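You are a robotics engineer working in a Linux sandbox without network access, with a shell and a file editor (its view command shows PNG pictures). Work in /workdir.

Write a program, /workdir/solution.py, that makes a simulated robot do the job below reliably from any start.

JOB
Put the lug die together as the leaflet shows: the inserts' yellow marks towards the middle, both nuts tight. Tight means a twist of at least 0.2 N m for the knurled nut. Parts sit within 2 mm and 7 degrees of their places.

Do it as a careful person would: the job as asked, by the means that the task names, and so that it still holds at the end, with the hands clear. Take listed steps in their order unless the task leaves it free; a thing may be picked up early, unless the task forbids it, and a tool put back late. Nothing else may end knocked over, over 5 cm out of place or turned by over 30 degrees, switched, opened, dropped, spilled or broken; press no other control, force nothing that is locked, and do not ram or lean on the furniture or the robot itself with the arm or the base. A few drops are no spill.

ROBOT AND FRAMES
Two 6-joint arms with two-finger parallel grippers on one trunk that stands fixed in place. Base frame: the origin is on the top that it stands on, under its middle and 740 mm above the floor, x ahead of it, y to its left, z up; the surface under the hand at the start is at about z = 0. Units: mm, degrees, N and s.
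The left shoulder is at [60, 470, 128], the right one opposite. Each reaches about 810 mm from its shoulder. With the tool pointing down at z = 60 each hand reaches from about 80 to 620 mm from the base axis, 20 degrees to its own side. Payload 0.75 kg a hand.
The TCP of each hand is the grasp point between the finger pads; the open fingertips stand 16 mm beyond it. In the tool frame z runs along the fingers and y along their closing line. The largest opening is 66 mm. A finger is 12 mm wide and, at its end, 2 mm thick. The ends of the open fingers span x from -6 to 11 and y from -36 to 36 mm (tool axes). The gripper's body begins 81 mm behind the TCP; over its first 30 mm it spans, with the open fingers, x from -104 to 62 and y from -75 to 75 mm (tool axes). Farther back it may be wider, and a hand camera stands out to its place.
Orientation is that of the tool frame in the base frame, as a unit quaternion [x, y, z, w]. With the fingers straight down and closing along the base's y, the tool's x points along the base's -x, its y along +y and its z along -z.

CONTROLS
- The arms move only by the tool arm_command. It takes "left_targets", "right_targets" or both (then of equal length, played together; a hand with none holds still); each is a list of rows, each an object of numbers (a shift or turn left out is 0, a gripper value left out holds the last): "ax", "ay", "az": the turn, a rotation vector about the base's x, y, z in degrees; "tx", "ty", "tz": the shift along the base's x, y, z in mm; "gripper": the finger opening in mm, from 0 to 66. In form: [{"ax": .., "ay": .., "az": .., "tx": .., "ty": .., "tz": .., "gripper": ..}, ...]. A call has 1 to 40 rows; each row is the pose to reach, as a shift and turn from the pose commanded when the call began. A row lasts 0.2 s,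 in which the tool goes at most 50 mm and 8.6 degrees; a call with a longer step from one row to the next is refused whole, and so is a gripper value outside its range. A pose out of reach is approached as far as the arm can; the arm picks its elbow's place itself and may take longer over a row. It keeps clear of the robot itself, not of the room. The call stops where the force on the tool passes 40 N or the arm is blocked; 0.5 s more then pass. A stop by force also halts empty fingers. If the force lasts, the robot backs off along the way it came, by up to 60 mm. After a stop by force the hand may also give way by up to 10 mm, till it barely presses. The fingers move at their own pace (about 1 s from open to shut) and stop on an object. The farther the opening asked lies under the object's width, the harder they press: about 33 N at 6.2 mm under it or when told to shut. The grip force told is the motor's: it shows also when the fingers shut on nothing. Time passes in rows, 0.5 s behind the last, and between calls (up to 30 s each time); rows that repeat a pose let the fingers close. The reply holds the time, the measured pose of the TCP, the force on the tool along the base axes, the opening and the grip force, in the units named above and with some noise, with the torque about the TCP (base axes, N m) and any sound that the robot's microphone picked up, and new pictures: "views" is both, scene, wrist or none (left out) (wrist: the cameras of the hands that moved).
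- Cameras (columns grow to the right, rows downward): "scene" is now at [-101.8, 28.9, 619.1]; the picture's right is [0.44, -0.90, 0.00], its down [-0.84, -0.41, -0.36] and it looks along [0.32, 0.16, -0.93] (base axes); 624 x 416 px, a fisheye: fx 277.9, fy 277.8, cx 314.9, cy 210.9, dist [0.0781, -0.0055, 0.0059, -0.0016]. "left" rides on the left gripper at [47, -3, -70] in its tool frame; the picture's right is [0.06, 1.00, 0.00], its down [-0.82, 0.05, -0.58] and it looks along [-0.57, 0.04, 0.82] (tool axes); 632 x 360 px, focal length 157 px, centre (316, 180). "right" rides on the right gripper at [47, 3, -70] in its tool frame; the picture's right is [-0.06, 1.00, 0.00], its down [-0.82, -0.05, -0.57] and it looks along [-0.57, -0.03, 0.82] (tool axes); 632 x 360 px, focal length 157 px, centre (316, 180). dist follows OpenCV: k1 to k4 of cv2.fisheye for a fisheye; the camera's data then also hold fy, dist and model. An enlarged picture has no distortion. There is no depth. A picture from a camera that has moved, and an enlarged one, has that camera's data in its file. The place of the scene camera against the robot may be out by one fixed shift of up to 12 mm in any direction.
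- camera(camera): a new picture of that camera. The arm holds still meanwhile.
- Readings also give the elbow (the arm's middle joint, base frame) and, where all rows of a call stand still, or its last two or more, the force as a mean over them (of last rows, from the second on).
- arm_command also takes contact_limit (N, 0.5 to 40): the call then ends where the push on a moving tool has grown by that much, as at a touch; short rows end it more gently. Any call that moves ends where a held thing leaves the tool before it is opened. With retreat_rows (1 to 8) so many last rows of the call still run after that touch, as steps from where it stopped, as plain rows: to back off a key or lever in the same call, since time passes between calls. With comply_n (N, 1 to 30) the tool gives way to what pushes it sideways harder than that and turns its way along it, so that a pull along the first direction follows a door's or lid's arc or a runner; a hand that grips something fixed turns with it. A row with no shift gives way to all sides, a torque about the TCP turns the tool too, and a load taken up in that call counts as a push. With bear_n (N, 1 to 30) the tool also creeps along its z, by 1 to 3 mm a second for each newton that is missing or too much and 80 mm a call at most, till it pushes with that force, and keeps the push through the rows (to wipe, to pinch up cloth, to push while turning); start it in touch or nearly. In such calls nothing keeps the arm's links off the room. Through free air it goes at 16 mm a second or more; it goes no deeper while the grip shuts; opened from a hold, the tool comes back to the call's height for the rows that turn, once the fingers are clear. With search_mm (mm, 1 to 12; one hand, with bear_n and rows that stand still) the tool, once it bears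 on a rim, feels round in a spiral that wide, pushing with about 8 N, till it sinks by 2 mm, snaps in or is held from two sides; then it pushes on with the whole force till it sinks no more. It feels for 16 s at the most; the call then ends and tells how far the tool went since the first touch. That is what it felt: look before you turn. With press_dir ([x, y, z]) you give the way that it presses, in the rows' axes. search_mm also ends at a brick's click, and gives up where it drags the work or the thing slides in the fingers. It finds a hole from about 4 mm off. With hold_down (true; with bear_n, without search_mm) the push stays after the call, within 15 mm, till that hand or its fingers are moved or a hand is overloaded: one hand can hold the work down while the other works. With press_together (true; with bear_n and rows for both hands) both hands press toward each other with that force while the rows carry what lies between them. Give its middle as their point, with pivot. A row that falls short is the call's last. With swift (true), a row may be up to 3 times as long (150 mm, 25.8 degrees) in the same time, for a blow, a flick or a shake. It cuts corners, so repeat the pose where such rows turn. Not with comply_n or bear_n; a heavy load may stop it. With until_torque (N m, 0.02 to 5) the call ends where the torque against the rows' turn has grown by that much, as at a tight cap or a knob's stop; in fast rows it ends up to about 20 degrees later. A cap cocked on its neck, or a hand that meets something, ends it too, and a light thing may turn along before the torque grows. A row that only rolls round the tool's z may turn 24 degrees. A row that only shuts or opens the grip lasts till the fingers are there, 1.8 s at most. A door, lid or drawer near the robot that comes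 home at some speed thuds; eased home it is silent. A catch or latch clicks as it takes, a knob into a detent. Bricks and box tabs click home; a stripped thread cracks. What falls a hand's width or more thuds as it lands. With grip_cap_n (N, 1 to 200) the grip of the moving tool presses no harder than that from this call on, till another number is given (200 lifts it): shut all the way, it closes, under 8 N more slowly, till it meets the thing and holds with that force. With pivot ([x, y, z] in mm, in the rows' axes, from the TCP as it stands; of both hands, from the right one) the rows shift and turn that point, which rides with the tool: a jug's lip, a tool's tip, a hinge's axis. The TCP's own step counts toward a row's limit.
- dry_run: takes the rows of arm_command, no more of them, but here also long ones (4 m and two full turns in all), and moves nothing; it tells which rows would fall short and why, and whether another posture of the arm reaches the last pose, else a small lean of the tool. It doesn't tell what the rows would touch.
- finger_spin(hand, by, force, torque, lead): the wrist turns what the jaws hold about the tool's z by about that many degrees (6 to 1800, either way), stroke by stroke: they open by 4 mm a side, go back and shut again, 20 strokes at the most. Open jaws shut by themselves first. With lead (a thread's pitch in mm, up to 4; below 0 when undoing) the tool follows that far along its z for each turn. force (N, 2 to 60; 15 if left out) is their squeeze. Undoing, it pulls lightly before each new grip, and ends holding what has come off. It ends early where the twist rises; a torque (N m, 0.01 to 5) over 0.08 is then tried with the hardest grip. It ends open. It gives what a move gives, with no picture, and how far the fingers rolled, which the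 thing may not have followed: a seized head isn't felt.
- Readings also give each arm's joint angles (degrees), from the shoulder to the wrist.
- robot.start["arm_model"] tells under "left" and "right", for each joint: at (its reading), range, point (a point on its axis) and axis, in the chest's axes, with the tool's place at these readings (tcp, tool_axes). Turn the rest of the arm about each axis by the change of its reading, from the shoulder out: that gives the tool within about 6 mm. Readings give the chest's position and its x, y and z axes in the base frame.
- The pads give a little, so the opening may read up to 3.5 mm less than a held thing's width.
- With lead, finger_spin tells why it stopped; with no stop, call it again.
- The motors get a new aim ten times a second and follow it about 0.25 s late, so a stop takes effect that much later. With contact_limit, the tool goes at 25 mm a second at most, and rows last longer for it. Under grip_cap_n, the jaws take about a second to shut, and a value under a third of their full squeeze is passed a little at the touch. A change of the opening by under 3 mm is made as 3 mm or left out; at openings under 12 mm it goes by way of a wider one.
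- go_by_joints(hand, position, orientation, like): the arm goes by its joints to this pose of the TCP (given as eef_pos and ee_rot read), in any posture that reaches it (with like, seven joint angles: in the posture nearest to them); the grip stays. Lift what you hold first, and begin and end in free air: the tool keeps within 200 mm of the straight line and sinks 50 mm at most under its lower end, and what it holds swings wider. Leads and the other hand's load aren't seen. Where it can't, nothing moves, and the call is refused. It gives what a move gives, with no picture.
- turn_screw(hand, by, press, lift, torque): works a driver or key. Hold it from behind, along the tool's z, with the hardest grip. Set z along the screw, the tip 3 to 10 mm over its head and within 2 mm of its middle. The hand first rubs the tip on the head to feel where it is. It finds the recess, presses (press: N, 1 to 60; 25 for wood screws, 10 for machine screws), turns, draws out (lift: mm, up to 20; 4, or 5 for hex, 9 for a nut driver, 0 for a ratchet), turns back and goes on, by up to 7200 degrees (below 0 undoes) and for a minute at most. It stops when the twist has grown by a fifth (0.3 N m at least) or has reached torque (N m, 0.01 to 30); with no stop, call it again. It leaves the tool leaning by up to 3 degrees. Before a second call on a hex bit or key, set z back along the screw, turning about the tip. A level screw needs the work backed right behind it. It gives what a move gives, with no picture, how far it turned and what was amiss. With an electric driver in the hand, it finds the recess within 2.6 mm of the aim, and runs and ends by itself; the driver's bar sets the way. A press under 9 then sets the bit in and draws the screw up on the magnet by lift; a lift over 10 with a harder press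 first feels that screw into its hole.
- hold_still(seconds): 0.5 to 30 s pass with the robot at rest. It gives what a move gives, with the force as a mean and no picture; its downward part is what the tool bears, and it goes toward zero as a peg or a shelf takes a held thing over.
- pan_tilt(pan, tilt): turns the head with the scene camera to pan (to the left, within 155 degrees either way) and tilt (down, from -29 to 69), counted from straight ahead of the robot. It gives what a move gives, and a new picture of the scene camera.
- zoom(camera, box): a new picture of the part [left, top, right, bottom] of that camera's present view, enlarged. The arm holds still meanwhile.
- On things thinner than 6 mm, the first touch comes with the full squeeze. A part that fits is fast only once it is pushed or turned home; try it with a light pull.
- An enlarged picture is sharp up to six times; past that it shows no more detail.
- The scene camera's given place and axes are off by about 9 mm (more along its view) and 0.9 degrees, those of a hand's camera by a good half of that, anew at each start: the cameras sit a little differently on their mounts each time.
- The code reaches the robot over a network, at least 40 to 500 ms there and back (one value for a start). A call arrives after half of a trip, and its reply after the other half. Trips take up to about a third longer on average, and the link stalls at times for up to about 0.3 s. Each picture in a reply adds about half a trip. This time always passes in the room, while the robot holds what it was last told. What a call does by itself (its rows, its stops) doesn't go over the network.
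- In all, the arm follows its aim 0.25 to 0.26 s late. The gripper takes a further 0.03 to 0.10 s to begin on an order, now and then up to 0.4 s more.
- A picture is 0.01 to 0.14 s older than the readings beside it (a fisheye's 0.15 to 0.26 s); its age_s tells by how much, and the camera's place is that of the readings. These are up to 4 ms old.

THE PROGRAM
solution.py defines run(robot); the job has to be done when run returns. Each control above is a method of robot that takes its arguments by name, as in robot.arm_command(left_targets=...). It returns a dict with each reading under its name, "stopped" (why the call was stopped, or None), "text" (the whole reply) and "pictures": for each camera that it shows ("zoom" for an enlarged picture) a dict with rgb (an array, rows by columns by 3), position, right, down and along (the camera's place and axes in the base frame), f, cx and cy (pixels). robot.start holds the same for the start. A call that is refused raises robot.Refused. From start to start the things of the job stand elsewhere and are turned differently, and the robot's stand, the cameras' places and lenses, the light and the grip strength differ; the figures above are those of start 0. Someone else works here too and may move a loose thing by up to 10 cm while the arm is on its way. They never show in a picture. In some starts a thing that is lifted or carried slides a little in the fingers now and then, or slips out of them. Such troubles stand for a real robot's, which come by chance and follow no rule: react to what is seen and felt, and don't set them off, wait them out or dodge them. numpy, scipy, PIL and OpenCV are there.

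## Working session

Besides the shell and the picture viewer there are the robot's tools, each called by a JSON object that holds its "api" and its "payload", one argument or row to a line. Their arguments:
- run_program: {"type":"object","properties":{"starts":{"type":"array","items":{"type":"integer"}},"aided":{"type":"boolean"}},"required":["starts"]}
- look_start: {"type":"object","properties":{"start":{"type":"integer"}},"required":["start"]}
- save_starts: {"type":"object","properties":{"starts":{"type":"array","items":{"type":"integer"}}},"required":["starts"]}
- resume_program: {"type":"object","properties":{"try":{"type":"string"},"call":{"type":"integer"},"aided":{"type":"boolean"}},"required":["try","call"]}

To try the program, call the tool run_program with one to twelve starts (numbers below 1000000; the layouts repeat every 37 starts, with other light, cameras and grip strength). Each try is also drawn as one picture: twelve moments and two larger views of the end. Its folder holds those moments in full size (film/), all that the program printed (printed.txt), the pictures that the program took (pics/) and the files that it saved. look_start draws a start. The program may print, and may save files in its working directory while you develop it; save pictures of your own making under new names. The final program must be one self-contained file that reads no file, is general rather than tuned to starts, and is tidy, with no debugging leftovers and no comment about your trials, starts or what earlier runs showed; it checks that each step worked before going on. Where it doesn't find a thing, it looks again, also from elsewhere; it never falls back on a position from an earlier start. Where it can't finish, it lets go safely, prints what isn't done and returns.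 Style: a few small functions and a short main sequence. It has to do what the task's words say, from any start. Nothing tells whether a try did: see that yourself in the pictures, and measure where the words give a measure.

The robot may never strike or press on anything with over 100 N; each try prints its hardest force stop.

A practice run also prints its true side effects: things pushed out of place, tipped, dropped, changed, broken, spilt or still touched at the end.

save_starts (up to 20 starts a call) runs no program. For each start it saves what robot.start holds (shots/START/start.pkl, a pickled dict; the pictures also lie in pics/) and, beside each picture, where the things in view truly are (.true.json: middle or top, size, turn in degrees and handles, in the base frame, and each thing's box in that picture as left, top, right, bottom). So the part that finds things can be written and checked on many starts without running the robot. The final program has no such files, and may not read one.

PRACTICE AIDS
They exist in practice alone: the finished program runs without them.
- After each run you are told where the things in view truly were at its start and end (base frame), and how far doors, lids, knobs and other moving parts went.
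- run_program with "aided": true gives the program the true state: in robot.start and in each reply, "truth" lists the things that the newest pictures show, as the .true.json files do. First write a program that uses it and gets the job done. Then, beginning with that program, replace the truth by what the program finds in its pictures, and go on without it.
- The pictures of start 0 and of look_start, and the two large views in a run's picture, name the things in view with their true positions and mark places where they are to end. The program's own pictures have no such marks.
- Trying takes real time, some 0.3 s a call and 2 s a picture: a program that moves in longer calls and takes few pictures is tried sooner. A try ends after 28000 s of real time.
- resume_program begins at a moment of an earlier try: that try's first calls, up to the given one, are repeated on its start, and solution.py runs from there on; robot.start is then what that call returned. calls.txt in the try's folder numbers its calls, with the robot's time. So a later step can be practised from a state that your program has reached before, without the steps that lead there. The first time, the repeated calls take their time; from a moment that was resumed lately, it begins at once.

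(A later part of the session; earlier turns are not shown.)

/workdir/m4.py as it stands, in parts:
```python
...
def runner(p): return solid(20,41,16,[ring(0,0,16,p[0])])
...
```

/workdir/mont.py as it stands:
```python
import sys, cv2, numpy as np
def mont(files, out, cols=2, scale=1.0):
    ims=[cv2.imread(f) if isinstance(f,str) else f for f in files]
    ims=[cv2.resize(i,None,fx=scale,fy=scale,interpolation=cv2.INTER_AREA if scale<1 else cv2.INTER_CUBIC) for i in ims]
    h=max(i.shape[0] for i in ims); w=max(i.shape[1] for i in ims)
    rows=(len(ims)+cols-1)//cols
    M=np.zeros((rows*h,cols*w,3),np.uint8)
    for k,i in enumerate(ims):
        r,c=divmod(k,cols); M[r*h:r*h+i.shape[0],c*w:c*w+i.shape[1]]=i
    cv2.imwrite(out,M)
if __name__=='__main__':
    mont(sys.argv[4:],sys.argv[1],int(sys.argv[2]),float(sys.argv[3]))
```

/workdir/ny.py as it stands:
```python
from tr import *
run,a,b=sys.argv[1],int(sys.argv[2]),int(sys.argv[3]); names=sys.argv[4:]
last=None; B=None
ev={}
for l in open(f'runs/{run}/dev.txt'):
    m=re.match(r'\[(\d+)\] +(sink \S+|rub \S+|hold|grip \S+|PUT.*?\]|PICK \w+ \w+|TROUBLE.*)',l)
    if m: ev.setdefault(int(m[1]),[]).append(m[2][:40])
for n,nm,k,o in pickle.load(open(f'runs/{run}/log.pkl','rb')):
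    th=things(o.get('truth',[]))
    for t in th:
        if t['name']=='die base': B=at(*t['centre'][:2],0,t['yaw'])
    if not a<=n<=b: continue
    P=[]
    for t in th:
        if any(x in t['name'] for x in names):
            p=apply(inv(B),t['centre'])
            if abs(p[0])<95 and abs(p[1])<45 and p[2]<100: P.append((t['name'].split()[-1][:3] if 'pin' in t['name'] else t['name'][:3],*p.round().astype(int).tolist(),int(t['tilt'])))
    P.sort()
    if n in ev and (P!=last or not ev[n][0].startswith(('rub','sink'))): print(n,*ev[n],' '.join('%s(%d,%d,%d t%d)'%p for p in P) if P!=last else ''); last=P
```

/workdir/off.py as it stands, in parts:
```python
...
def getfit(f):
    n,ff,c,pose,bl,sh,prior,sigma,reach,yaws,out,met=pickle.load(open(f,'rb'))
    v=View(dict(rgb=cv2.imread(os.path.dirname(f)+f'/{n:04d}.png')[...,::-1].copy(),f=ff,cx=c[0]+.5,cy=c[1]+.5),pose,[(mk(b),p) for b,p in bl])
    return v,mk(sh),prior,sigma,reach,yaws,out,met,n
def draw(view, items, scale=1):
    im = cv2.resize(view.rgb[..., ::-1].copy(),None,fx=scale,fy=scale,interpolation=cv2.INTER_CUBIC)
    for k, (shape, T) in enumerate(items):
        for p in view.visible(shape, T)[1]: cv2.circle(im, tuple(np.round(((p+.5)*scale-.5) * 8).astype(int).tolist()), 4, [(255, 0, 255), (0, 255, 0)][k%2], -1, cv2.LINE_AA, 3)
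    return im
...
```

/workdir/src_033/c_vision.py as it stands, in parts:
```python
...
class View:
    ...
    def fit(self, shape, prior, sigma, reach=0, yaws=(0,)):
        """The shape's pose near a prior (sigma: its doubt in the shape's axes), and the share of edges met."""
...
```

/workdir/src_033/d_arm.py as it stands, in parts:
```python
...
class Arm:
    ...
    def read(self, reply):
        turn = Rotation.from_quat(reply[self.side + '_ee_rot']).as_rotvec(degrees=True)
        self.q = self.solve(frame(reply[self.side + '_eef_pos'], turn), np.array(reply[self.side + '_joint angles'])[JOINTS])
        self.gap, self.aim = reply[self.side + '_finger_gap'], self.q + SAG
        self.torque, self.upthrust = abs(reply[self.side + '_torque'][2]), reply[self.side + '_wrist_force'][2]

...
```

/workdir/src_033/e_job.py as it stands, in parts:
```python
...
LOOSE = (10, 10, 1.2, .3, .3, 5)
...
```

```bash
cd /workdir && grep -n "STEP\|TROUBLE" runs/033_start55/dev.txt | sed -n 11,20p | cut -c1-150; a=$(grep "STEP 11" runs/033_start55/dev.txt | sed 's/\[\([0-9]*\)\].*/\1/'); python3 ny.py 033_start55 $a $((a+230)) insert runner "ejector pin" holder | cut -c1-230 | head -60; awk -F'[][]' -v a=$a '$2>=a && $2<=a+110' runs/033_start55/dev.txt | cut -c1-170
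```

```text
146:[560] ===== STEP 10 runner block real 1068 robot 1002 sim 943.0
160:[596] ===== STEP 11 insert real 1147 robot 1080 sim 997.1
250:[917] TROUBLE fill Trouble the insert does not go in 
272:[1007] ===== STEP 12 insert real 3463 robot 3383 sim 1740.8
351:[1286] TROUBLE fill Trouble a pose is out of reach 
371:[1374] ===== STEP 13 sprue cone real 5576 robot 5483 sim 2410.7
385:[1415] ===== STEP 14 core pin real 5639 robot 5544 sim 2470.6
400:[1454] ===== STEP 15 core pin real 5726 robot 5630 sim 2531.8
415:[1491] ===== STEP 16 washer real 5797 robot 5700 sim 2591.9
429:[1526] ===== STEP 17 washer real 5894 robot 5794 sim 2647.3
596 PICK left insert hol(0,0,59 t0) pin(-27,-13,47 t0) pin(-25,13,47 t0) pin(27,-13,47 t0) pin(27,13,47 t0) run(-1,0,67 t0)
611 sink 0.39 hol(0,0,59 t0) pin(27,13,47 t0) run(-1,0,67 t0)
612 grip 0 
613 PUT insert [-26.5   0.   58. ] 
618 hold cav(25,0,98 t1) hol(0,0,59 t0) pin(27,13,47 t0) run(-1,0,67 t0)
632 sink 13.56 cav(25,0,80 t1) hol(0,0,59 t0) pin(-27,-13,47 t0) pin(-25,13,47 t0) pin(27,14,46 t1) run(-1,0,67 t0)
633 rub 2 cav(24,0,80 t1) hol(0,0,59 t0) pin(-27,-13,47 t0) pin(-25,13,47 t0) pin(27,13,47 t0) run(-3,1,67 t0)
636 sink 13.62 cav(25,1,80 t1) hol(0,0,59 t0) pin(-27,-13,47 t0) pin(-25,13,47 t0) pin(27,14,46 t1) run(-3,1,67 t0)
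640 sink 13.51 cav(25,0,80 t1) hol(0,0,59 t0) pin(-27,-13,47 t0) pin(-25,13,47 t0) pin(27,14,46 t1) run(-3,1,67 t0)
641 rub 3 cav(25,1,80 t1) hol(0,0,59 t0) pin(-27,-13,47 t0) pin(-25,13,47 t0) pin(27,14,46 t1) run(-3,1,67 t0)
643 sink 13.45 cav(25,1,80 t1) hol(0,0,59 t0) pin(-27,-13,47 t0) pin(-25,13,47 t0) pin(28,13,46 t1) run(-3,1,67 t0)
648 hold hol(0,0,59 t0) pin(27,14,47 t0) run(-3,1,67 t0)
670 sink 13.49 cav(25,1,80 t2) hol(0,0,59 t0) pin(-27,-13,47 t0) pin(-25,13,47 t0) pin(28,13,46 t2) run(-3,1,67 t0)
671 rub 2 cav(25,1,80 t2) hol(1,0,59 t0) pin(-27,-13,47 t0) pin(-25,13,47 t0) pin(28,13,46 t1) run(-3,1,67 t0)
674 sink 13.45 cav(25,1,80 t2) hol(1,0,59 t0) pin(-27,-13,47 t0) pin(-25,13,47 t0) pin(28,13,46 t2) run(-3,1,67 t0)
675 rub 3 cav(23,1,80 t2) hol(1,0,59 t0) pin(-27,-13,47 t0) pin(-25,13,47 t0) pin(27,14,46 t1) run(-4,0,67 t0)
677 sink 13.53 cav(24,1,80 t2) hol(1,0,59 t0) pin(-27,-13,47 t0) pin(-25,13,47 t0) pin(28,13,46 t1) run(-4,0,67 t0)
678 rub 3 cav(23,1,80 t2) hol(1,0,59 t0) pin(-27,-13,47 t0) pin(-25,13,47 t0) pin(27,14,46 t1) run(-4,0,67 t0)
680 sink 13.57 cav(24,1,80 t2) hol(1,0,59 t0) pin(-27,-13,47 t0) pin(-25,13,47 t0) pin(28,13,46 t1) run(-4,0,67 t0)
685 hold hol(1,0,59 t0) pin(28,13,47 t0) run(-4,0,67 t0)
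698 sink 16.66 cav(21,0,83 t0) hol(1,0,59 t0) pin(-27,-13,47 t0) pin(-25,13,47 t0) pin(28,13,47 t0) run(-4,0,67 t1)
699 rub 2 cav(19,0,83 t1) hol(1,0,59 t0) pin(-27,-13,47 t0) pin(-25,13,47 t0) pin(28,13,47 t0) run(-4,0,67 t0)
712 sink 16.55 cav(21,-1,83 t0) hol(1,0,59 t0) pin(-27,-13,47 t0) pin(-25,13,47 t0) pin(28,13,47 t0) run(-4,0,67 t0)
713 rub 3 cav(18,1,83 t1) hol(1,0,59 t0) pin(-27,-13,47 t0) pin(-25,13,47 t0) pin(28,13,47 t0) run(-4,0,67 t0)
724 sink 14.93 cav(21,-1,81 t6) hol(1,0,59 t0) pin(-27,-13,47 t0) pin(-25,13,47 t0) pin(28,13,47 t0) run(-4,0,67 t1)
725 rub 3 cav(19,0,81 t7) hol(1,0,59 t0) pin(-27,-13,47 t0) pin(-25,13,47 t0) pin(27,14,46 t1) run(-5,0,67 t0)
730 sink 14.16 cav(21,-1,81 t7) hol(1,0,59 t0) pin(-27,-13,47 t0) pin(-25,13,47 t0) pin(28,13,46 t0) run(-4,0,68 t7)
735 hold hol(1,0,59 t0) pin(28,13,47 t0) run(-5,0,67 t0)
758 sink 13.43 cav(24,0,80 t0) hol(1,0,59 t0) pin(-27,-13,47 t0) pin(-25,13,47 t0) pin(28,13,46 t1) run(-5,0,67 t0)
759 rub 2 cav(21,0,80 t1) hol(1,0,59 t0) pin(-27,-13,47 t0) pin(-25,13,47 t0) pin(27,14,46 t1) run(-5,0,67 t0)
761 sink 13.53 cav(23,0,80 t0) hol(1,0,59 t0) pin(-27,-13,47 t0) pin(-25,13,47 t0) pin(28,13,46 t1) run(-5,0,67 t0)
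762 rub 3 cav(21,0,80 t1) hol(0,0,59 t0) pin(-27,-13,47 t0) pin(-25,13,47 t0) pin(27,14,46 t1) run(-5,0,67 t0)
764 sink 13.50 cav(23,0,80 t0) hol(0,0,59 t0) pin(-27,-13,47 t0) pin(-25,13,47 t0) pin(28,13,46 t2) run(-5,0,67 t0)
765 rub 3 cav(22,0,80 t1) hol(0,0,59 t0) pin(-27,-13,47 t0) pin(-25,13,47 t0) pin(27,14,46 t1) run(-5,0,67 t0)
766 sink 13.51 cav(24,1,80 t0) hol(0,0,59 t0) pin(-27,-13,47 t0) pin(-25,13,47 t0) pin(28,13,46 t2) run(-5,0,67 t0)
771 hold hol(0,0,59 t0) pin(27,14,47 t0) run(-5,0,67 t0)
789 sink 13.20 cav(23,1,80 t1) hol(0,0,59 t0) pin(-27,-13,47 t0) pin(-25,13,47 t0) pin(27,14,46 t0) run(-5,0,67 t0)
790 rub 2 cav(22,1,80 t1) hol(0,0,59 t0) pin(-27,-13,47 t0) pin(-25,13,47 t0) pin(27,14,46 t1) run(-5,0,67 t0)
792 sink 13.41 cav(23,1,80 t1) hol(1,0,59 t0) pin(-27,-13,47 t0) pin(-25,13,47 t0) pin(28,13,46 t1) run(-5,0,67 t0)
793 rub 3 cav(20,0,80 t0) hol(1,0,59 t0) pin(-27,-13,47 t0) pin(-25,13,47 t0) pin(27,13,46 t1) run(-6,0,67 t0)
796 sink 13.39 cav(23,1,80 t1) hol(1,0,59 t0) pin(-27,-13,47 t0) pin(-25,13,47 t0) pin(28,13,46 t2) run(-6,0,67 t0)
797 rub 3 cav(21,1,80 t0) hol(1,0,59 t0) pin(-27,-13,47 t0) pin(-25,13,47 t0) pin(27,14,46 t1) run(-6,0,67 t0)
799 sink 13.18 cav(23,1,80 t1) hol(1,0,59 t0) pin(-27,-13,47 t0) pin(-25,13,47 t0) pin(28,13,46 t2) run(-6,0,67 t0)
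804 hold hol(1,0,59 t0) pin(27,14,47 t0) run(-6,0,67 t0)
822 sink 12.54 cav(21,0,80 t2) hol(1,0,59 t0) pin(-27,-13,47 t0) pin(-25,13,47 t0) pin(28,13,46 t1) run(-6,0,67 t0)
823 rub 2 cav(20,-2,80 t2) hol(1,0,59 t0) pin(-27,-13,47 t0) pin(-25,13,47 t0) pin(28,13,46 t0) run(-6,0,67 t0)
826 sink 12.68 cav(22,-1,80 t2) hol(1,0,59 t0) pin(-27,-13,47 t0) pin(-25,13,47 t0) pin(28,13,46 t2) run(-6,0,67 t0)
[596]   fit 95 locate met 0.65 n 498 f 500 [ 0.07  0.39  0.34  0.08 -0.28  0.28]
[596]   fit 96 locate_guest met 0.88 n 110 f 500 [ 1.22 -0.14  0.34  0.17  0.05 -0.33]
[596] ===== STEP 11 insert real 1147 robot 1080 sim 997.1
[596] PICK left insert [  23.47  163.51 -144.62] lean -0 q [ 95.   4. 127.   1.  52. 132.] st 322
[603]   fit 97 locate met 0.78 n 239 f 819 [-0.24  0.86  0.13  0.07 -0.07 -0.16]
[611]   sink 0.39 in 7 [ 0.6   0.19  0.39 -0.8  -0.06  0.17] F [-1.6, -1.0, 4.9] gate 
[612]   grip 0 -> 40.7
[613] PUT insert [-26.5   0.   58. ] turn 0
[618]   hold 98 met 0.80 best 0.82  [ 0.2  -0.18  0.33 -0.13 -0.21 -0.25] gap 40.7
[619]   fit 99 locate met 0.66 n 412 f 341 [ 2.02  0.19 -0.27  0.26 -0.14 -0.35]
[619]   fit 100 locate_guest met 0.55 n 129 f 341 [ 0.12 -0.03 -0.    0.   -0.    0.04]
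[632]   sink 13.56 in 12 [ 0.34 -1.3  13.56 -0.81 -0.4  -0.06] F [3.1, -10.3, 10.7] gate 0.2@1.6 0.2@0.7 0.2@0.3 0.3@0.2 0.3@-0.8 0.6@-1.4 0.7@-2.2
[633]   rub 2 [ 0.34  0.26 13.97 -0.9  -0.32  0.42] F [-2.8, 7.8, -1.4]
[636]   sink 13.62 in 3 [ 0.62 -0.95 13.62 -1.12 -0.58  0.09] F [0.9, -4.6, 12.1] gate 0.7@-2.0
[637]   rub 3 [ 0.61 -0.57 13.77 -0.98 -0.25  0.34] F [-1.2, 3.5, 3.6]
[640]   sink 13.51 in 3 [ 0.45 -1.37 13.51 -1.22 -0.35 -0.06] F [2.6, -9.2, 16.6] gate 
[641]   rub 3 [ 0.68  0.57 13.49 -0.42 -0.13  0.26] F [1.1, -3.2, 7.5]
[643]   sink 13.45 in 2 [ 0.48 -1.13 13.45 -0.9  -0.17 -0.06] F [1.1, -3.6, 10.8] gate 
[648]   hold 101 met 0.79 best 0.84  [ 0.15 -0.01  0.15 -0.01 -0.62 -0.19] gap 40.7
[649]   fit 102 locate met 0.64 n 398 f 334 [ 0.97 -0.5  -0.28  0.2   0.04 -0.13]
[649]   fit 103 locate_guest met 0.50 n 115 f 334 [ 0.07 -0.01 -0.   -0.    0.    0.1 ]
[670]   sink 13.49 in 20 [ 0.36 -1.52 13.49 -1.25 -0.24  0.16] F [0.3, -2.0, 12.8] gate 0.3@2.0 0.5@1.6 0.3@1.3 0.3@-0.0 0.5@-0.3 0.4@-0.5 0.8@-1.1 0.8@-1.2 0.8@-1.4 0.9@
[671]   rub 2 [ 0.54 -1.1  13.55 -0.93 -0.2   0.41] F [0.9, -2.4, 8.4]
[674]   sink 13.45 in 3 [ 0.67 -1.63 13.45 -1.47 -0.5  -0.08] F [3.3, -9.0, 16.9] gate 
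[675]   rub 3 [ 0.47  0.24 13.51 -0.6  -0.19  0.16] F [-2.0, 2.0, 6.9]
[677]   sink 13.53 in 2 [ 0.46 -0.52 13.53 -0.76 -0.2   0.16] F [-0.1, 0.0, 12.1] gate 
[678]   rub 3 [ 0.52  0.71 13.43 -0.68 -0.27  0.15] F [0.9, -3.1, 8.9]
[680]   sink 13.57 in 2 [ 0.54 -0.1  13.57 -0.91 -0.37  0.15] F [1.7, -4.0, 12.8] gate 
[685]   hold 104 met 0.84 best 0.85  [ 0.07 -0.    0.1   0.03 -0.3  -0.01] gap 40.7
[686]   fit 105 locate met 0.63 n 399 f 336 [ 1.46  0.46 -0.2   0.28 -0.01  0.13]
[686]   fit 106 locate_guest met 0.51 n 118 f 336 [-0.11 -0.01 -0.   -0.   -0.   -0.03]
[698]   sink 16.66 in 11 [ 0.24 -0.71 16.66 -0.82 -0.4   0.14] F [4.2, -9.0, 9.1] gate 0.2@1.3 0.3@1.3 0.3@1.3 0.6@1.3 0.7@0.8 0.7@0.7
[699]   rub 2 [-0.07  1.44 16.71 -0.5  -0.21  0.14] F [0.5, 0.6, -0.9]
```

```bash
cd /workdir && python3 - <<'E'
from off import *
ims=[]
for f in ('0619_099_locate','0619_100_locate_guest','0618_098_hold','0686_105_locate'):
    v,sh,prior,sigma,reach,yaws,out,met,n=getfit(f'runs/033_start55/fits/{f}.pkl'); ims.append(draw(v,[(sh,out)],1.5))
cv2.imwrite('v/a.png',np.vstack([np.hstack(ims[:2]),np.hstack(ims[2:])]))
E
awk -F'[][]' '$2>=596 && $2<=1007' runs/033_start55/dev.txt | grep "fit\|hold" | cut -c1-110
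```

```text
[596]   fit 95 locate met 0.65 n 498 f 500 [ 0.07  0.39  0.34  0.08 -0.28  0.28]
[596]   fit 96 locate_guest met 0.88 n 110 f 500 [ 1.22 -0.14  0.34  0.17  0.05 -0.33]
[603]   fit 97 locate met 0.78 n 239 f 819 [-0.24  0.86  0.13  0.07 -0.07 -0.16]
[618]   hold 98 met 0.80 best 0.82  [ 0.2  -0.18  0.33 -0.13 -0.21 -0.25] gap 40.7
[619]   fit 99 locate met 0.66 n 412 f 341 [ 2.02  0.19 -0.27  0.26 -0.14 -0.35]
[619]   fit 100 locate_guest met 0.55 n 129 f 341 [ 0.12 -0.03 -0.    0.   -0.    0.04]
[648]   hold 101 met 0.79 best 0.84  [ 0.15 -0.01  0.15 -0.01 -0.62 -0.19] gap 40.7
[649]   fit 102 locate met 0.64 n 398 f 334 [ 0.97 -0.5  -0.28  0.2   0.04 -0.13]
[649]   fit 103 locate_guest met 0.50 n 115 f 334 [ 0.07 -0.01 -0.   -0.    0.    0.1 ]
[685]   hold 104 met 0.84 best 0.85  [ 0.07 -0.    0.1   0.03 -0.3  -0.01] gap 40.7
[686]   fit 105 locate met 0.63 n 399 f 336 [ 1.46  0.46 -0.2   0.28 -0.01  0.13]
[686]   fit 106 locate_guest met 0.51 n 118 f 336 [-0.11 -0.01 -0.   -0.   -0.   -0.03]
[735]   hold 107 met 0.76 best 0.83  [ 1.62  0.05  0.39  0.05 -6.7   0.06] gap 40.7
[736]   fit 108 locate met 0.60 n 388 f 336 [ 0.64 -0.31 -0.49  0.15 -0.06 -0.12]
[736]   fit 109 locate_guest met 0.52 n 109 f 336 [ 0.14 -0.1  -0.    0.    0.   -0.01]
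[771]   hold 110 met 0.76 best 0.83  [ 0.39  0.02  0.2   0.03 -1.07  0.02] gap 40.7
[772]   fit 111 locate met 0.50 n 432 f 491 [ 0.29  0.08  0.03 -0.05 -0.05 -0.07]
[773]   fit 112 locate met 0.57 n 462 f 350 [ 0.08  0.08  0.04  0.03  0.01 -0.11]
[773]   fit 113 locate_guest met 0.40 n 165 f 350 [-0.12 -0.08  0.   -0.   -0.    0.04]
[804]   hold 114 met 0.77 best 0.84  [ 0.21 -0.02  0.12  0.04 -1.18 -0.05] gap 40.7
[805]   fit 115 locate met 0.51 n 423 f 474 [ 1.17 -0.68  0.52 -0.19 -0.09  0.01]
[806]   fit 116 locate met 0.59 n 442 f 347 [ 1.07 -0.65  0.64 -0.14 -0.07 -0.05]
[806]   fit 117 locate_guest met 0.36 n 159 f 347 [ 0.   -0.05  0.   -0.   -0.    0.11]
[837]   hold 118 met 0.80 best 0.84  [ 0.04  0.01  0.02  0.02 -0.21 -0.05] gap 40.7
[838]   fit 119 locate met 0.48 n 431 f 475 [ 1.13  0.69 -0.3  -0.03 -0.03  0.07]
[839]   fit 120 locate met 0.54 n 466 f 348 [ 1.13  0.72 -0.23  0.04 -0.    0.04]
[839]   fit 121 locate_guest met 0.34 n 168 f 348 [ 0.   -0.01  0.   -0.   -0.    0.02]
[885]   hold 122 met 0.76 best 0.81  [ 0.4   0.06  0.34  0.02 -3.1  -0.02] gap 40.7
[886]   fit 123 locate met 0.43 n 409 f 310 [-2.44 -0.01 -0.33  0.01 -0.03  0.12]
[887]   fit 124 locate met 0.44 n 426 f 250 [-2.58 -0.01 -0.39 -0.05  0.02 -0.01]
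[887]   fit 125 locate_guest met 0.38 n 137 f 250 [ 0.09 -0.    0.    0.    0.    0.  ]
[963]   fit 126 locate met 0.87 n 239 f 800 [ 0.56 -0.53 -0.86  0.03  0.11 -0.02]
[979]   hold 127 met 0.82 best 0.84  [ 0.32 -0.37  0.22 -0.08  0.08  0.02] gap 40.7
[980]   fit 128 locate met 0.69 n 427 f 337 [ 0.62  0.08  0.06  0.11 -0.27  0.17]
[980]   fit 129 locate_guest met 0.58 n 190 f 337 [-0.08  0.09  0.    0.   -0.01  0.05]
[1007]   fit 130 locate met 0.61 n 797 f 364 [-0.34 -0.42  0.    0.04 -0.03 -0.15]
[1007]   fit 131 locate_guest met 0.84 n 226 f 364 [-0.01  0.12  0.34 -0.14 -0.03 -0.18]
```

View /workdir/v/a.png

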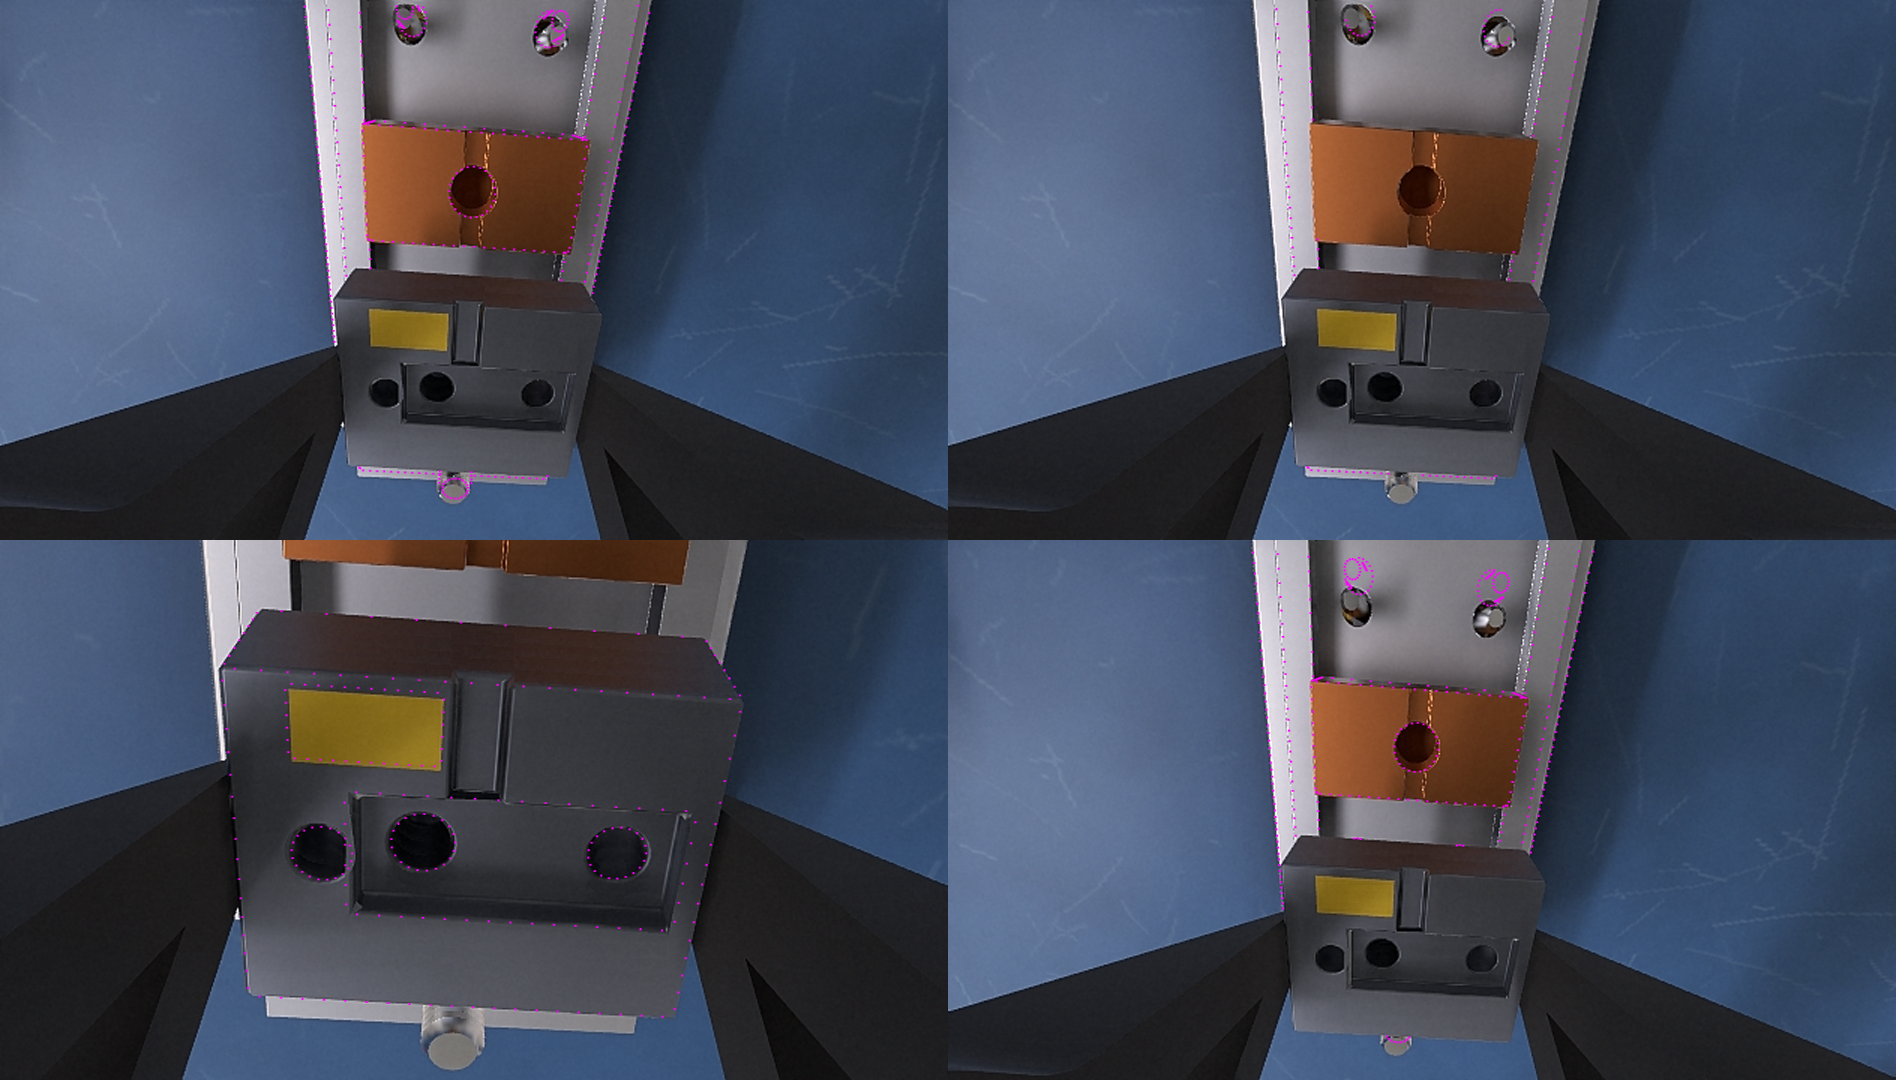

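```bash
cd /workdir
for r in 52 75; do grep -n "STEP\|TROUBLE" runs/033_start$r/dev.txt | sed -n 4,10p | cut -c1-100; done; python3 - <<'E'
import re
for r,a in(('52',0),('75',0),('48',0)):
    txt=open(f'/workdir/runs/033_start{r}/dev.txt').read()
    for part in txt.split('===== ')[4:8]:
        if part.count('hold ')>3: print(r,'\n'.join(l[:175] for l in part.split('\n')[:32]))
E
```

```text
47:[290] ===== STEP 3 ejector pin real 628 robot 578 sim 555.0
62:[329] ===== STEP 4 ejector pin real 698 robot 647 sim 629.5
101:[492] TROUBLE fill Trouble the ejector pin does not go in 
138:[651] TROUBLE fill Trouble the ejector pin does not go in 
167:[772] ===== STEP 5 ejector pin real 1789 robot 1718 sim 1334.3
182:[811] ===== STEP 6 ejector pin real 1872 robot 1799 sim 1403.0
197:[847] ===== STEP 7 spring real 1947 robot 1873 sim 1467.8
43:[258] ===== STEP 3 ejector pin real 429 robot 382 sim 376.0
86:[429] ===== STEP 4 ejector pin real 725 robot 668 sim 587.1
101:[468] ===== STEP 5 ejector pin real 782 robot 721 sim 637.3
116:[510] ===== STEP 6 ejector pin real 839 robot 776 sim 691.7
131:[555] ===== STEP 7 spring real 931 robot 866 sim 752.1
145:[595] ===== STEP 8 spring real 994 robot 926 sim 803.0
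158:[633] ===== STEP 9 holder plate real 1038 robot 970 sim 853.5
52 STEP 4 ejector pin real 698 robot 647 sim 629.5
[329] PICK right ejector pin [ 139.11 -268.71   68.61] lean 0 q [ 72. -14. 143.  -2.  49.   4.] st 248
[333]   fit 55 locate met 0.88 n 399 f 479 [ 2.35 -0.63  0.34  0.17 -0.15 -0.18]
[333]   fit 56 locate_guest met 0.82 n 74 f 479 [-0.   -0.03 -0.   -0.01  0.02  0.  ]
[343]   sink -0.39 in 9 [ 0.09  0.14 -0.39  0.45 -0.2   0.06] F [-0.5, -1.8, 4.0] gate 
[344]   grip 0 -> 2.7
[345] PUT ejector pin [ 26.5 -13.   20. ] turn -120
[349]   hold 57 met 0.66 best 0.79 SLID [ 0.2   0.07  4.09 -0.2   0.16  0.  ] gap 2.7
[350]   fit 58 locate met 0.81 n 721 f 395 [ 0.   -0.34  0.4  -0.42  0.25 -0.08]
[350]   fit 59 locate_guest met 0.94 n 238 f 395 [-0.09 -0.01  0.    0.    0.01  0.21]
[362]   sink 4.71 in 11 [-0.07 -0.15  4.71  0.65 -0.17  0.06] F [1.2, 1.2, 11.3] gate 0.4@1.4 0.2@-0.7 0.8@-2.2
[367]   hold 60 met 0.78 best 0.78  [ 0.05 -0.05 -0.01 -0.11 -0.02  0.  ] gap 2.7
[368]   fit 61 locate met 0.85 n 776 f 400 [ 0.02  0.19  0.12 -0.61  0.23 -0.09]
[368]   fit 62 locate_guest met 0.95 n 251 f 400 [-0.13 -0.01  0.    0.    0.    0.01]
[383]   sink 4.73 in 14 [ 0.15  1.15  4.73  1.13 -0.22 -0.13] F [0.6, 1.3, 16.4] gate 0.4@0.7 0.6@0.3 0.9@-1.4 0.7@-1.9 0.6@-2.1
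[388]   hold 63 met 0.74 best 0.81  [-0.03 -0.   -0.01 -0.07 -0.03  0.  ] gap 2.7
[389]   fit 64 locate met 0.74 n 752 f 400 [ 0.07  0.41  0.55 -0.27  0.25  0.08]
[389]   fit 65 locate_guest met 0.93 n 247 f 400 [-0.17  0.1   0.    0.    0.    0.13]
[400]   sink 4.35 in 10 [ 0.63  0.01  4.35  0.58 -0.45 -0.08] F [2.6, 6.2, 15.2] gate 0.5@2.2 0.5@1.7 0.6@-0.8
[405]   hold 66 met 0.77 best 0.77  [ 0.05 -0.02 -0.   -0.03 -0.08 -0.  ] gap 2.7
[406]   fit 67 locate met 0.74 n 755 f 392 [ 0.14 -0.53  0.45 -0.37  0.22 -0.02]
[406]   fit 68 locate_guest met 0.91 n 242 f 392 [-0.08  0.13  0.    0.    0.    0.02]
[419]   sink 4.49 in 12 [-0.28  0.52  4.49  0.89 -0.13  0.15] F [0.6, 6.0, 15.7] gate 0.6@1.6 0.7@0.6 0.6@0.2 0.8@-0.6
[424]   hold 69 met 0.77 best 0.80  [-0.08 -0.01  0.01 -0.04 -0.01  0.  ] gap 2.7
[425]   fit 70 locate met 0.78 n 766 f 389 [ 0.21 -0.14  0.51 -0.51  0.18 -0.08]
[425]   fit 71 locate_guest met 0.93 n 245 f 389 [-0.02  0.01  0.    0.    0.   -0.2 ]
[432]   sink 11.34 in 6 [ 0.47  1.05 11.34  0.94 -0.38 -0.13] F [1.9, 4.4, 12.3] gate 
[437]   hold 72 met 0.80 best 0.83  [ 0.02 -0.01  0.01 -0.03 -0.06 -0.  ] gap 2.7
[438]   fit 73 locate met 0.79 n 772 f 390 [-0.06  0.    0.35 -0.41  0.24  0.02]
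[438]   fit 74 locate_guest met 0.93 n 249 f 390 [-0.01  0.03  0.    0.    0.01 -0.03]
[451]   sink 4.52 in 12 [-0.35  0.15  4.52  0.67 -0.24 -0.04] F [-0.1, -1.4, 9.0] gate 0.5@2.0 0.6@0.9 0.6@0.1 0.7@-0.6 0.5@-1.4
[456]   hold 75 met 0.76 best 0.86  [-0.01  0.04  0.02  0.02 -0.2   0.  ] gap 2.7
75 STEP 3 ejector pin real 429 robot 382 sim 376.0
[258] PICK right ejector pin [ 107.73 -108.38  121.63] lean 15 q [ 75.   5. 121.  17.  44. -57.] st 345
[266]   fit 114 locate met 0.81 n 381 f 554 [-2.86  0.27  0.45  0.09 -0.05  0.08]
[266]   fit 115 locate_guest met 0.68 n 71 f 554 [-0.03 -0.08  0.   -0.03 -0.02  0.  ]
[277]   sink -0.31 in 10 [-0.16 -0.62 -0.31  0.82 -0.06 -0.07] F [0.6, -2.1, 2.2] gate 
[278]   grip 0 -> 2.4
[279] PUT ejector pin [26.5 13.  20. ] turn -30
[283]   hold 116 met 0.62 best 0.75 SLID [ 2.15 -0.01  1.88 -0.34 -5.04 -0.01] gap 2.4
[284]   fit 117 locate met 0.86 n 556 f 355 [ 0.12 -0.44  1.01  0.32 -0.01  0.07]
[284]   fit 118 locate_guest met 0.96 n 265 f 355 [-0.05 -0.16 -0.    0.   -0.   -0.14]
[294]   sink 8.35 in 9 [ 0.61  0.98  8.35  0.85 -0.38 -0.06] F [3.8, 10.3, 10.5] gate 0.7@2.1 0.3@1.7 0.5@1.5 1.2@1.3 1.2@1.3
[299]   hold 119 met 0.76 best 0.77  [-0.35 -0.05  0.05 -0.14  0.63  0.  ] gap 2.4
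[300]   fit 120 locate met 0.84 n 565 f 366 [-0.23  0.05  0.85  0.26  0.02  0.04]
[300]   fit 121 locate_guest met 0.95 n 264 f 366 [-0.01 -0.11 -0.    0.   -0.   -0.04]
[317]   sink 8.60 in 16 [ 0.23  0.15  8.6   0.97 -0.26  0.04] F [5.3, 11.0, 11.0] gate 0.4@1.7 0.7@1.6 0.8@1.6 1.1@1.6 1.1@1.5 1.1@1.5 0.3@1.6 0.3@1.6 0.2@1.6 0.2@1.6 0.3@1.6
[322]   hold 122 met 0.71 best 0.73  [-0.24  0.01  0.05 -0.04  0.52  0.  ] gap 2.4
[323]   fit 123 locate met 0.87 n 565 f 378 [ 0.22 -0.05  0.52  0.18 -0.03 -0.06]
[323]   fit 124 locate_guest met 0.94 n 267 f 378 [-0.05 -0.07 -0.    0.   -0.    0.02]
[332]   sink 9.02 in 8 [ 0.79  1.92  9.02  1.14 -0.49  0.09] F [2.6, 9.8, 11.0] gate 2.1@2.0
[337]   hold 125 met 0.73 best 0.76  [-0.83  0.01  0.14  0.03  1.46  0.  ] gap 2.7
[338]   fit 126 locate met 0.88 n 576 f 372 [ 0.16 -0.19  0.7   0.14 -0.06 -0.01]
[338]   fit 127 locate_guest met 0.95 n 267 f 372 [-0.02 -0.05 -0.    0.   -0.    0.05]
[349]   sink 8.20 in 10 [ 0.56  0.99  8.2   0.94 -0.7   0.07] F [4.7, 11.0, 10.7] gate 0.1@1.9 0.4@1.6 0.4@1.6 1.1@1.3 1.1@1.2
[354]   hold 128 met 0.75 best 0.77  [-0.91 -0.05  0.18 -0.12  1.63  0.  ] gap 2.7
[355]   fit 129 locate met 0.87 n 574 f 364 [ 0.01  0.18  0.62  0.08 -0.09 -0.03]
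[355]   fit 130 locate_guest met 0.96 n 266 f 364 [-0.02 -0.04 -0.    0.    0.    0.03]
[367]   sink 8.71 in 11 [ 1.32  1.48  8.71  1.08 -0.37  0.28] F [5.0, 11.1, 8.6] gate 0.3@2.2 0.3@2.2 0.4@2.2 1.9@1.7 2.0@1.7
[372]   hold 131 met 0.73 best 0.77  [-0.84 -0.03  0.18  0.03  1.41  0.  ] gap 2.7
[373]   fit 132 locate met 0.89 n 579 f 361 [-0.18  0.24  0.86  0.12  0.    0.03]
[373]   fit 133 locate_guest met 0.97 n 275 f 361 [-0.05 -0.03  0.    0.   -0.    0.03]
[394]   sink 8.57 in 20 [ 0.15  0.11  8.57  1.03 -0.39  0.05] F [4.3, 10.9, 12.6] gate 0.1@2.0 0.1@2.0 0.4@1.9 0.8@1.8 1.0@1.8 1.7@1.6 1.8@1.7 1.7@1.7 0.6@1.5 0.3@1.5 0.2@1.5 
[399]   hold 134 met 0.76 best 0.76  [ 0.39  0.02  0.05  0.1  -0.11 -0.  ] gap 2.7
48 STEP 4 ejector pin real 617 robot 573 sim 539.5
[315] PICK right ejector pin [ 280.53 -279.75   90.99] lean 15 q [ 33.  -7. 137.  18.  42. -71.] st 278
[319]   fit 55 locate met 0.84 n 470 f 433 [ 1.08 -0.81  0.3  -0.09 -0.17  0.52]
[319]   fit 56 locate_guest met 0.82 n 74 f 433 [-0.04 -0.03  0.   -0.06 -0.02  0.  ]
[329]   sink -0.33 in 9 [ 0.08  0.33 -0.33  0.53 -0.69  0.28] F [0.1, 0.6, 3.9] gate 
[330]   grip 0 -> 2.6
[331] PUT ejector pin [ 26.5 -13.   20. ] turn 0
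[335]   hold 57 met 0.65 best 0.78 SLID [ 1.98  0.04  1.87 -0.27 -4.74 -0.01] gap 2.6
[336]   fit 58 locate met 0.81 n 377 f 500 [-0.06  0.15  0.33 -0.49  0.04 -0.21]
[336]   fit 59 locate_guest met 0.95 n 146 f 500 [ 0.01  0.01  0.    0.   -0.    0.09]
[343]   sink 8.97 in 6 [ 0.41  1.5   8.97  1.16 -0.52 -0.24] F [4.4, 11.4, 11.6] gate 1.4@2.0 1.6@2.0
[348]   hold 60 met 0.76 best 0.77  [-0.75 -0.09  0.1  -0.18  1.32 -0.  ] gap 2.6
[349]   fit 61 locate met 0.81 n 377 f 523 [-0.21 -0.06  0.23 -0.52 -0.06  0.05]
[349]   fit 62 locate_guest met 0.93 n 144 f 523 [ 0.03  0.02  0.    0.   -0.    0.03]
[375]   sink 9.29 in 25 [ 0.19  0.73  9.29  0.66 -0.16 -0.05] F [-3.7, -9.2, 7.9] gate 
[380]   hold 63 met 0.76 best 0.78  [-0.23  0.    0.06  0.    0.42  0.  ] gap 2.6
[381]   fit 64 locate met 0.80 n 384 f 533 [ 0.74  0.11  0.31 -0.35 -0.01 -0.06]
[381]   fit 65 locate_guest met 0.92 n 144 f 533 [ 0.01  0.04  0.   -0.   -0.    0.02]
[395]   sink 9.64 in 13 [-0.23  0.28  9.64  0.78 -0.14 -0.09] F [0.4, 1.5, 10.4] gate 
[400]   hold 66 met 0.76 best 0.77  [-0.7   0.01  0.11 -0.03  1.21 -0.  ] gap 2.6
[401]   fit 67 locate met 0.80 n 374 f 503 [-0.9  -0.11  0.18 -0.25 -0.07  0.11]
[401]   fit 68 locate_guest met 0.95 n 145 f 503 [ 0.06  0.05  0.01  0.   -0.   -0.03]
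[423]   sink 9.31 in 21 [-0.24 -0.38  9.31  0.8  -0.18 -0.19] F [-0.2, -5.2, 5.6] gate 0.7@2.1 0.7@2.1 0.8@2.1 0.7@2.1 0.7@2.1 0.7@2.0 0.6@2.1 0.3@2.0 0.2@2.0 0.1@2.0 0.2@2.0
[428]   hold 69 met 0.73 best 0.74  [-0.13  0.01  0.06  0.08  0.24 -0.  ] gap 2.6
[429]   fit 70 locate met 0.79 n 378 f 518 [ 0.73 -0.23  0.49 -0.12  0.04 -0.03]
[429]   fit 71 locate_guest met 0.92 n 143 f 518 [-0.04  0.07  0.01  0.   -0.    0.  ]
[443]   sink 2.21 in 13 [-0.2  -1.65  2.21  0.09 -0.28 -0.11] F [-1.9, -8.9, 3.3] gate 1.2@1.1 0.7@0.8 0.5@0.6 0.4@0.5 0.4@0.3 1.4@-1.6
[444]   grip 14.0 -> 13.7
[445] CHECK
[446]   fit 72 locate met 0.82 n 521 f 463 [ 0.97 -0.43  0.04 -0.66 -0.04  0.16]
[446]   fit 73 locate_guest met 0.92 n 76 f 463 [ 0.03  0.21  0.06  0.   -0.01 -0.  ]
[446] 
```

```bash
cd /workdir && grep -c SLID runs/033_*/dev.txt; for r in runs/033_*; do awk -v r=${r: -2} '/PUT /{n=$3 $4} /SLID/{print r, n, $0}' $r/dev.txt; done | cut -c1-140; python3 - <<'E'
from off import *
ims=[]
for f in ('52/fits/0349_057_hold','75/fits/0283_116_hold','48/fits/0335_057_hold'):
    v,sh,prior,sigma,reach,yaws,out,met,n=getfit(f'runs/033_start{f}.pkl'); p=v.fit(sh,prior,sigma)[0]
    ims.append(np.hstack([draw(v,[],1.5)[:,150:800],draw(v,[(sh,p)],1.5)[:,150:800],draw(v,[(sh,out)],1.5)[:,150:800]]))
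cv2.imwrite('v/a.png',np.vstack(ims))
E
```

```text
runs/033_start41/dev.txt:1
runs/033_start48/dev.txt:2
runs/033_start50/dev.txt:2
runs/033_start51/dev.txt:1
runs/033_start52/dev.txt:1
runs/033_start53/dev.txt:0
runs/033_start54/dev.txt:0
runs/033_start55/dev.txt:6
runs/033_start75/dev.txt:2
runs/033_start81/dev.txt:2
runs/033_start82/dev.txt:0
runs/033_start84/dev.txt:0
41 holderplate [533]   hold 131 met 0.62 best 0.95 SLID [-0.11  0.35 -4.23 -0.01 -0.42 -0.71] gap 53.6
48 ejectorpin [295]   hold 50 met 0.58 best 0.69 SLID [ 2.39  0.04  2.11 -0.23 -4.76 -0.01] gap 2.6
48 ejectorpin [335]   hold 57 met 0.65 best 0.78 SLID [ 1.98  0.04  1.87 -0.27 -4.74 -0.01] gap 2.6
50 holderplate [640]   hold 91 met 0.76 best 0.92 SLID [ 0.34  0.04 -2.83  0.03  0.01 -0.16] gap 53.6
50 insert[-26.5 [1466]   hold 159 met 0.74 best 0.84 SLID [-0.09 -0.02  0.03  0.19 -0.52  0.06] gap 40.7
51 insert[26.5 [833]   hold 166 met 0.62 best 0.91 SLID [ 1.94  0.    0.6   0.01 -9.42 -0.05] gap 40.8
52 ejectorpin [349]   hold 57 met 0.66 best 0.79 SLID [ 0.2   0.07  4.09 -0.2   0.16  0.  ] gap 2.7
55 insert[26.5 [1026]   hold 133 met 0.78 best 0.87 SLID [-0.43  0.02 -2.65  0.16  0.66 -0.49] gap 40.7
55 insert[26.5 [1148]   hold 142 met 0.59 best 0.86 SLID [ 2.05 -0.11  1.26  0.04 -9.84  0.25] gap 40.7
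55 insert[26.5 [1221]   hold 148 met 0.76 best 0.92 SLID [ 2.04  0.01  0.64 -0.   -8.81  0.08] gap 40.7
55 insert[26.5 [1254]   hold 151 met 0.66 best 0.87 SLID [ 1.55  0.11 -0.07 -0.   -6.93  0.3 ] gap 40.7
55 insert[26.5 [1285]   hold 154 met 0.47 best 0.80 SLID [  2.56  -0.08   1.43   0.03 -15.76  -0.19] gap 40.7
55 washer[63. [1509]   hold 185 met 0.69 best 1.00 SLID [ 0.46 -0.27  1.11 -0.04 -7.23 -0.  ] gap 16.2
75 ejectorpin [283]   hold 116 met 0.62 best 0.75 SLID [ 2.15 -0.01  1.88 -0.34 -5.04 -0.01] gap 2.4
75 ejectorpin [532]   hold 158 met 0.61 best 0.74 SLID [ 2.54  0.05  1.95 -0.37 -5.22 -0.01] gap 2.7
81 spring[40.5 [516]   hold 152 met 0.57 best 0.70 SLID [-0.21 -0.31 -0.03 -0.1   4.97 -0.  ] gap 10.4
81 spring[-40.5 [551]   hold 157 met 0.71 best 0.80 SLID [ 1.84 -0.07  0.16 -0.42 -4.68 -0.01] gap 10.8
```

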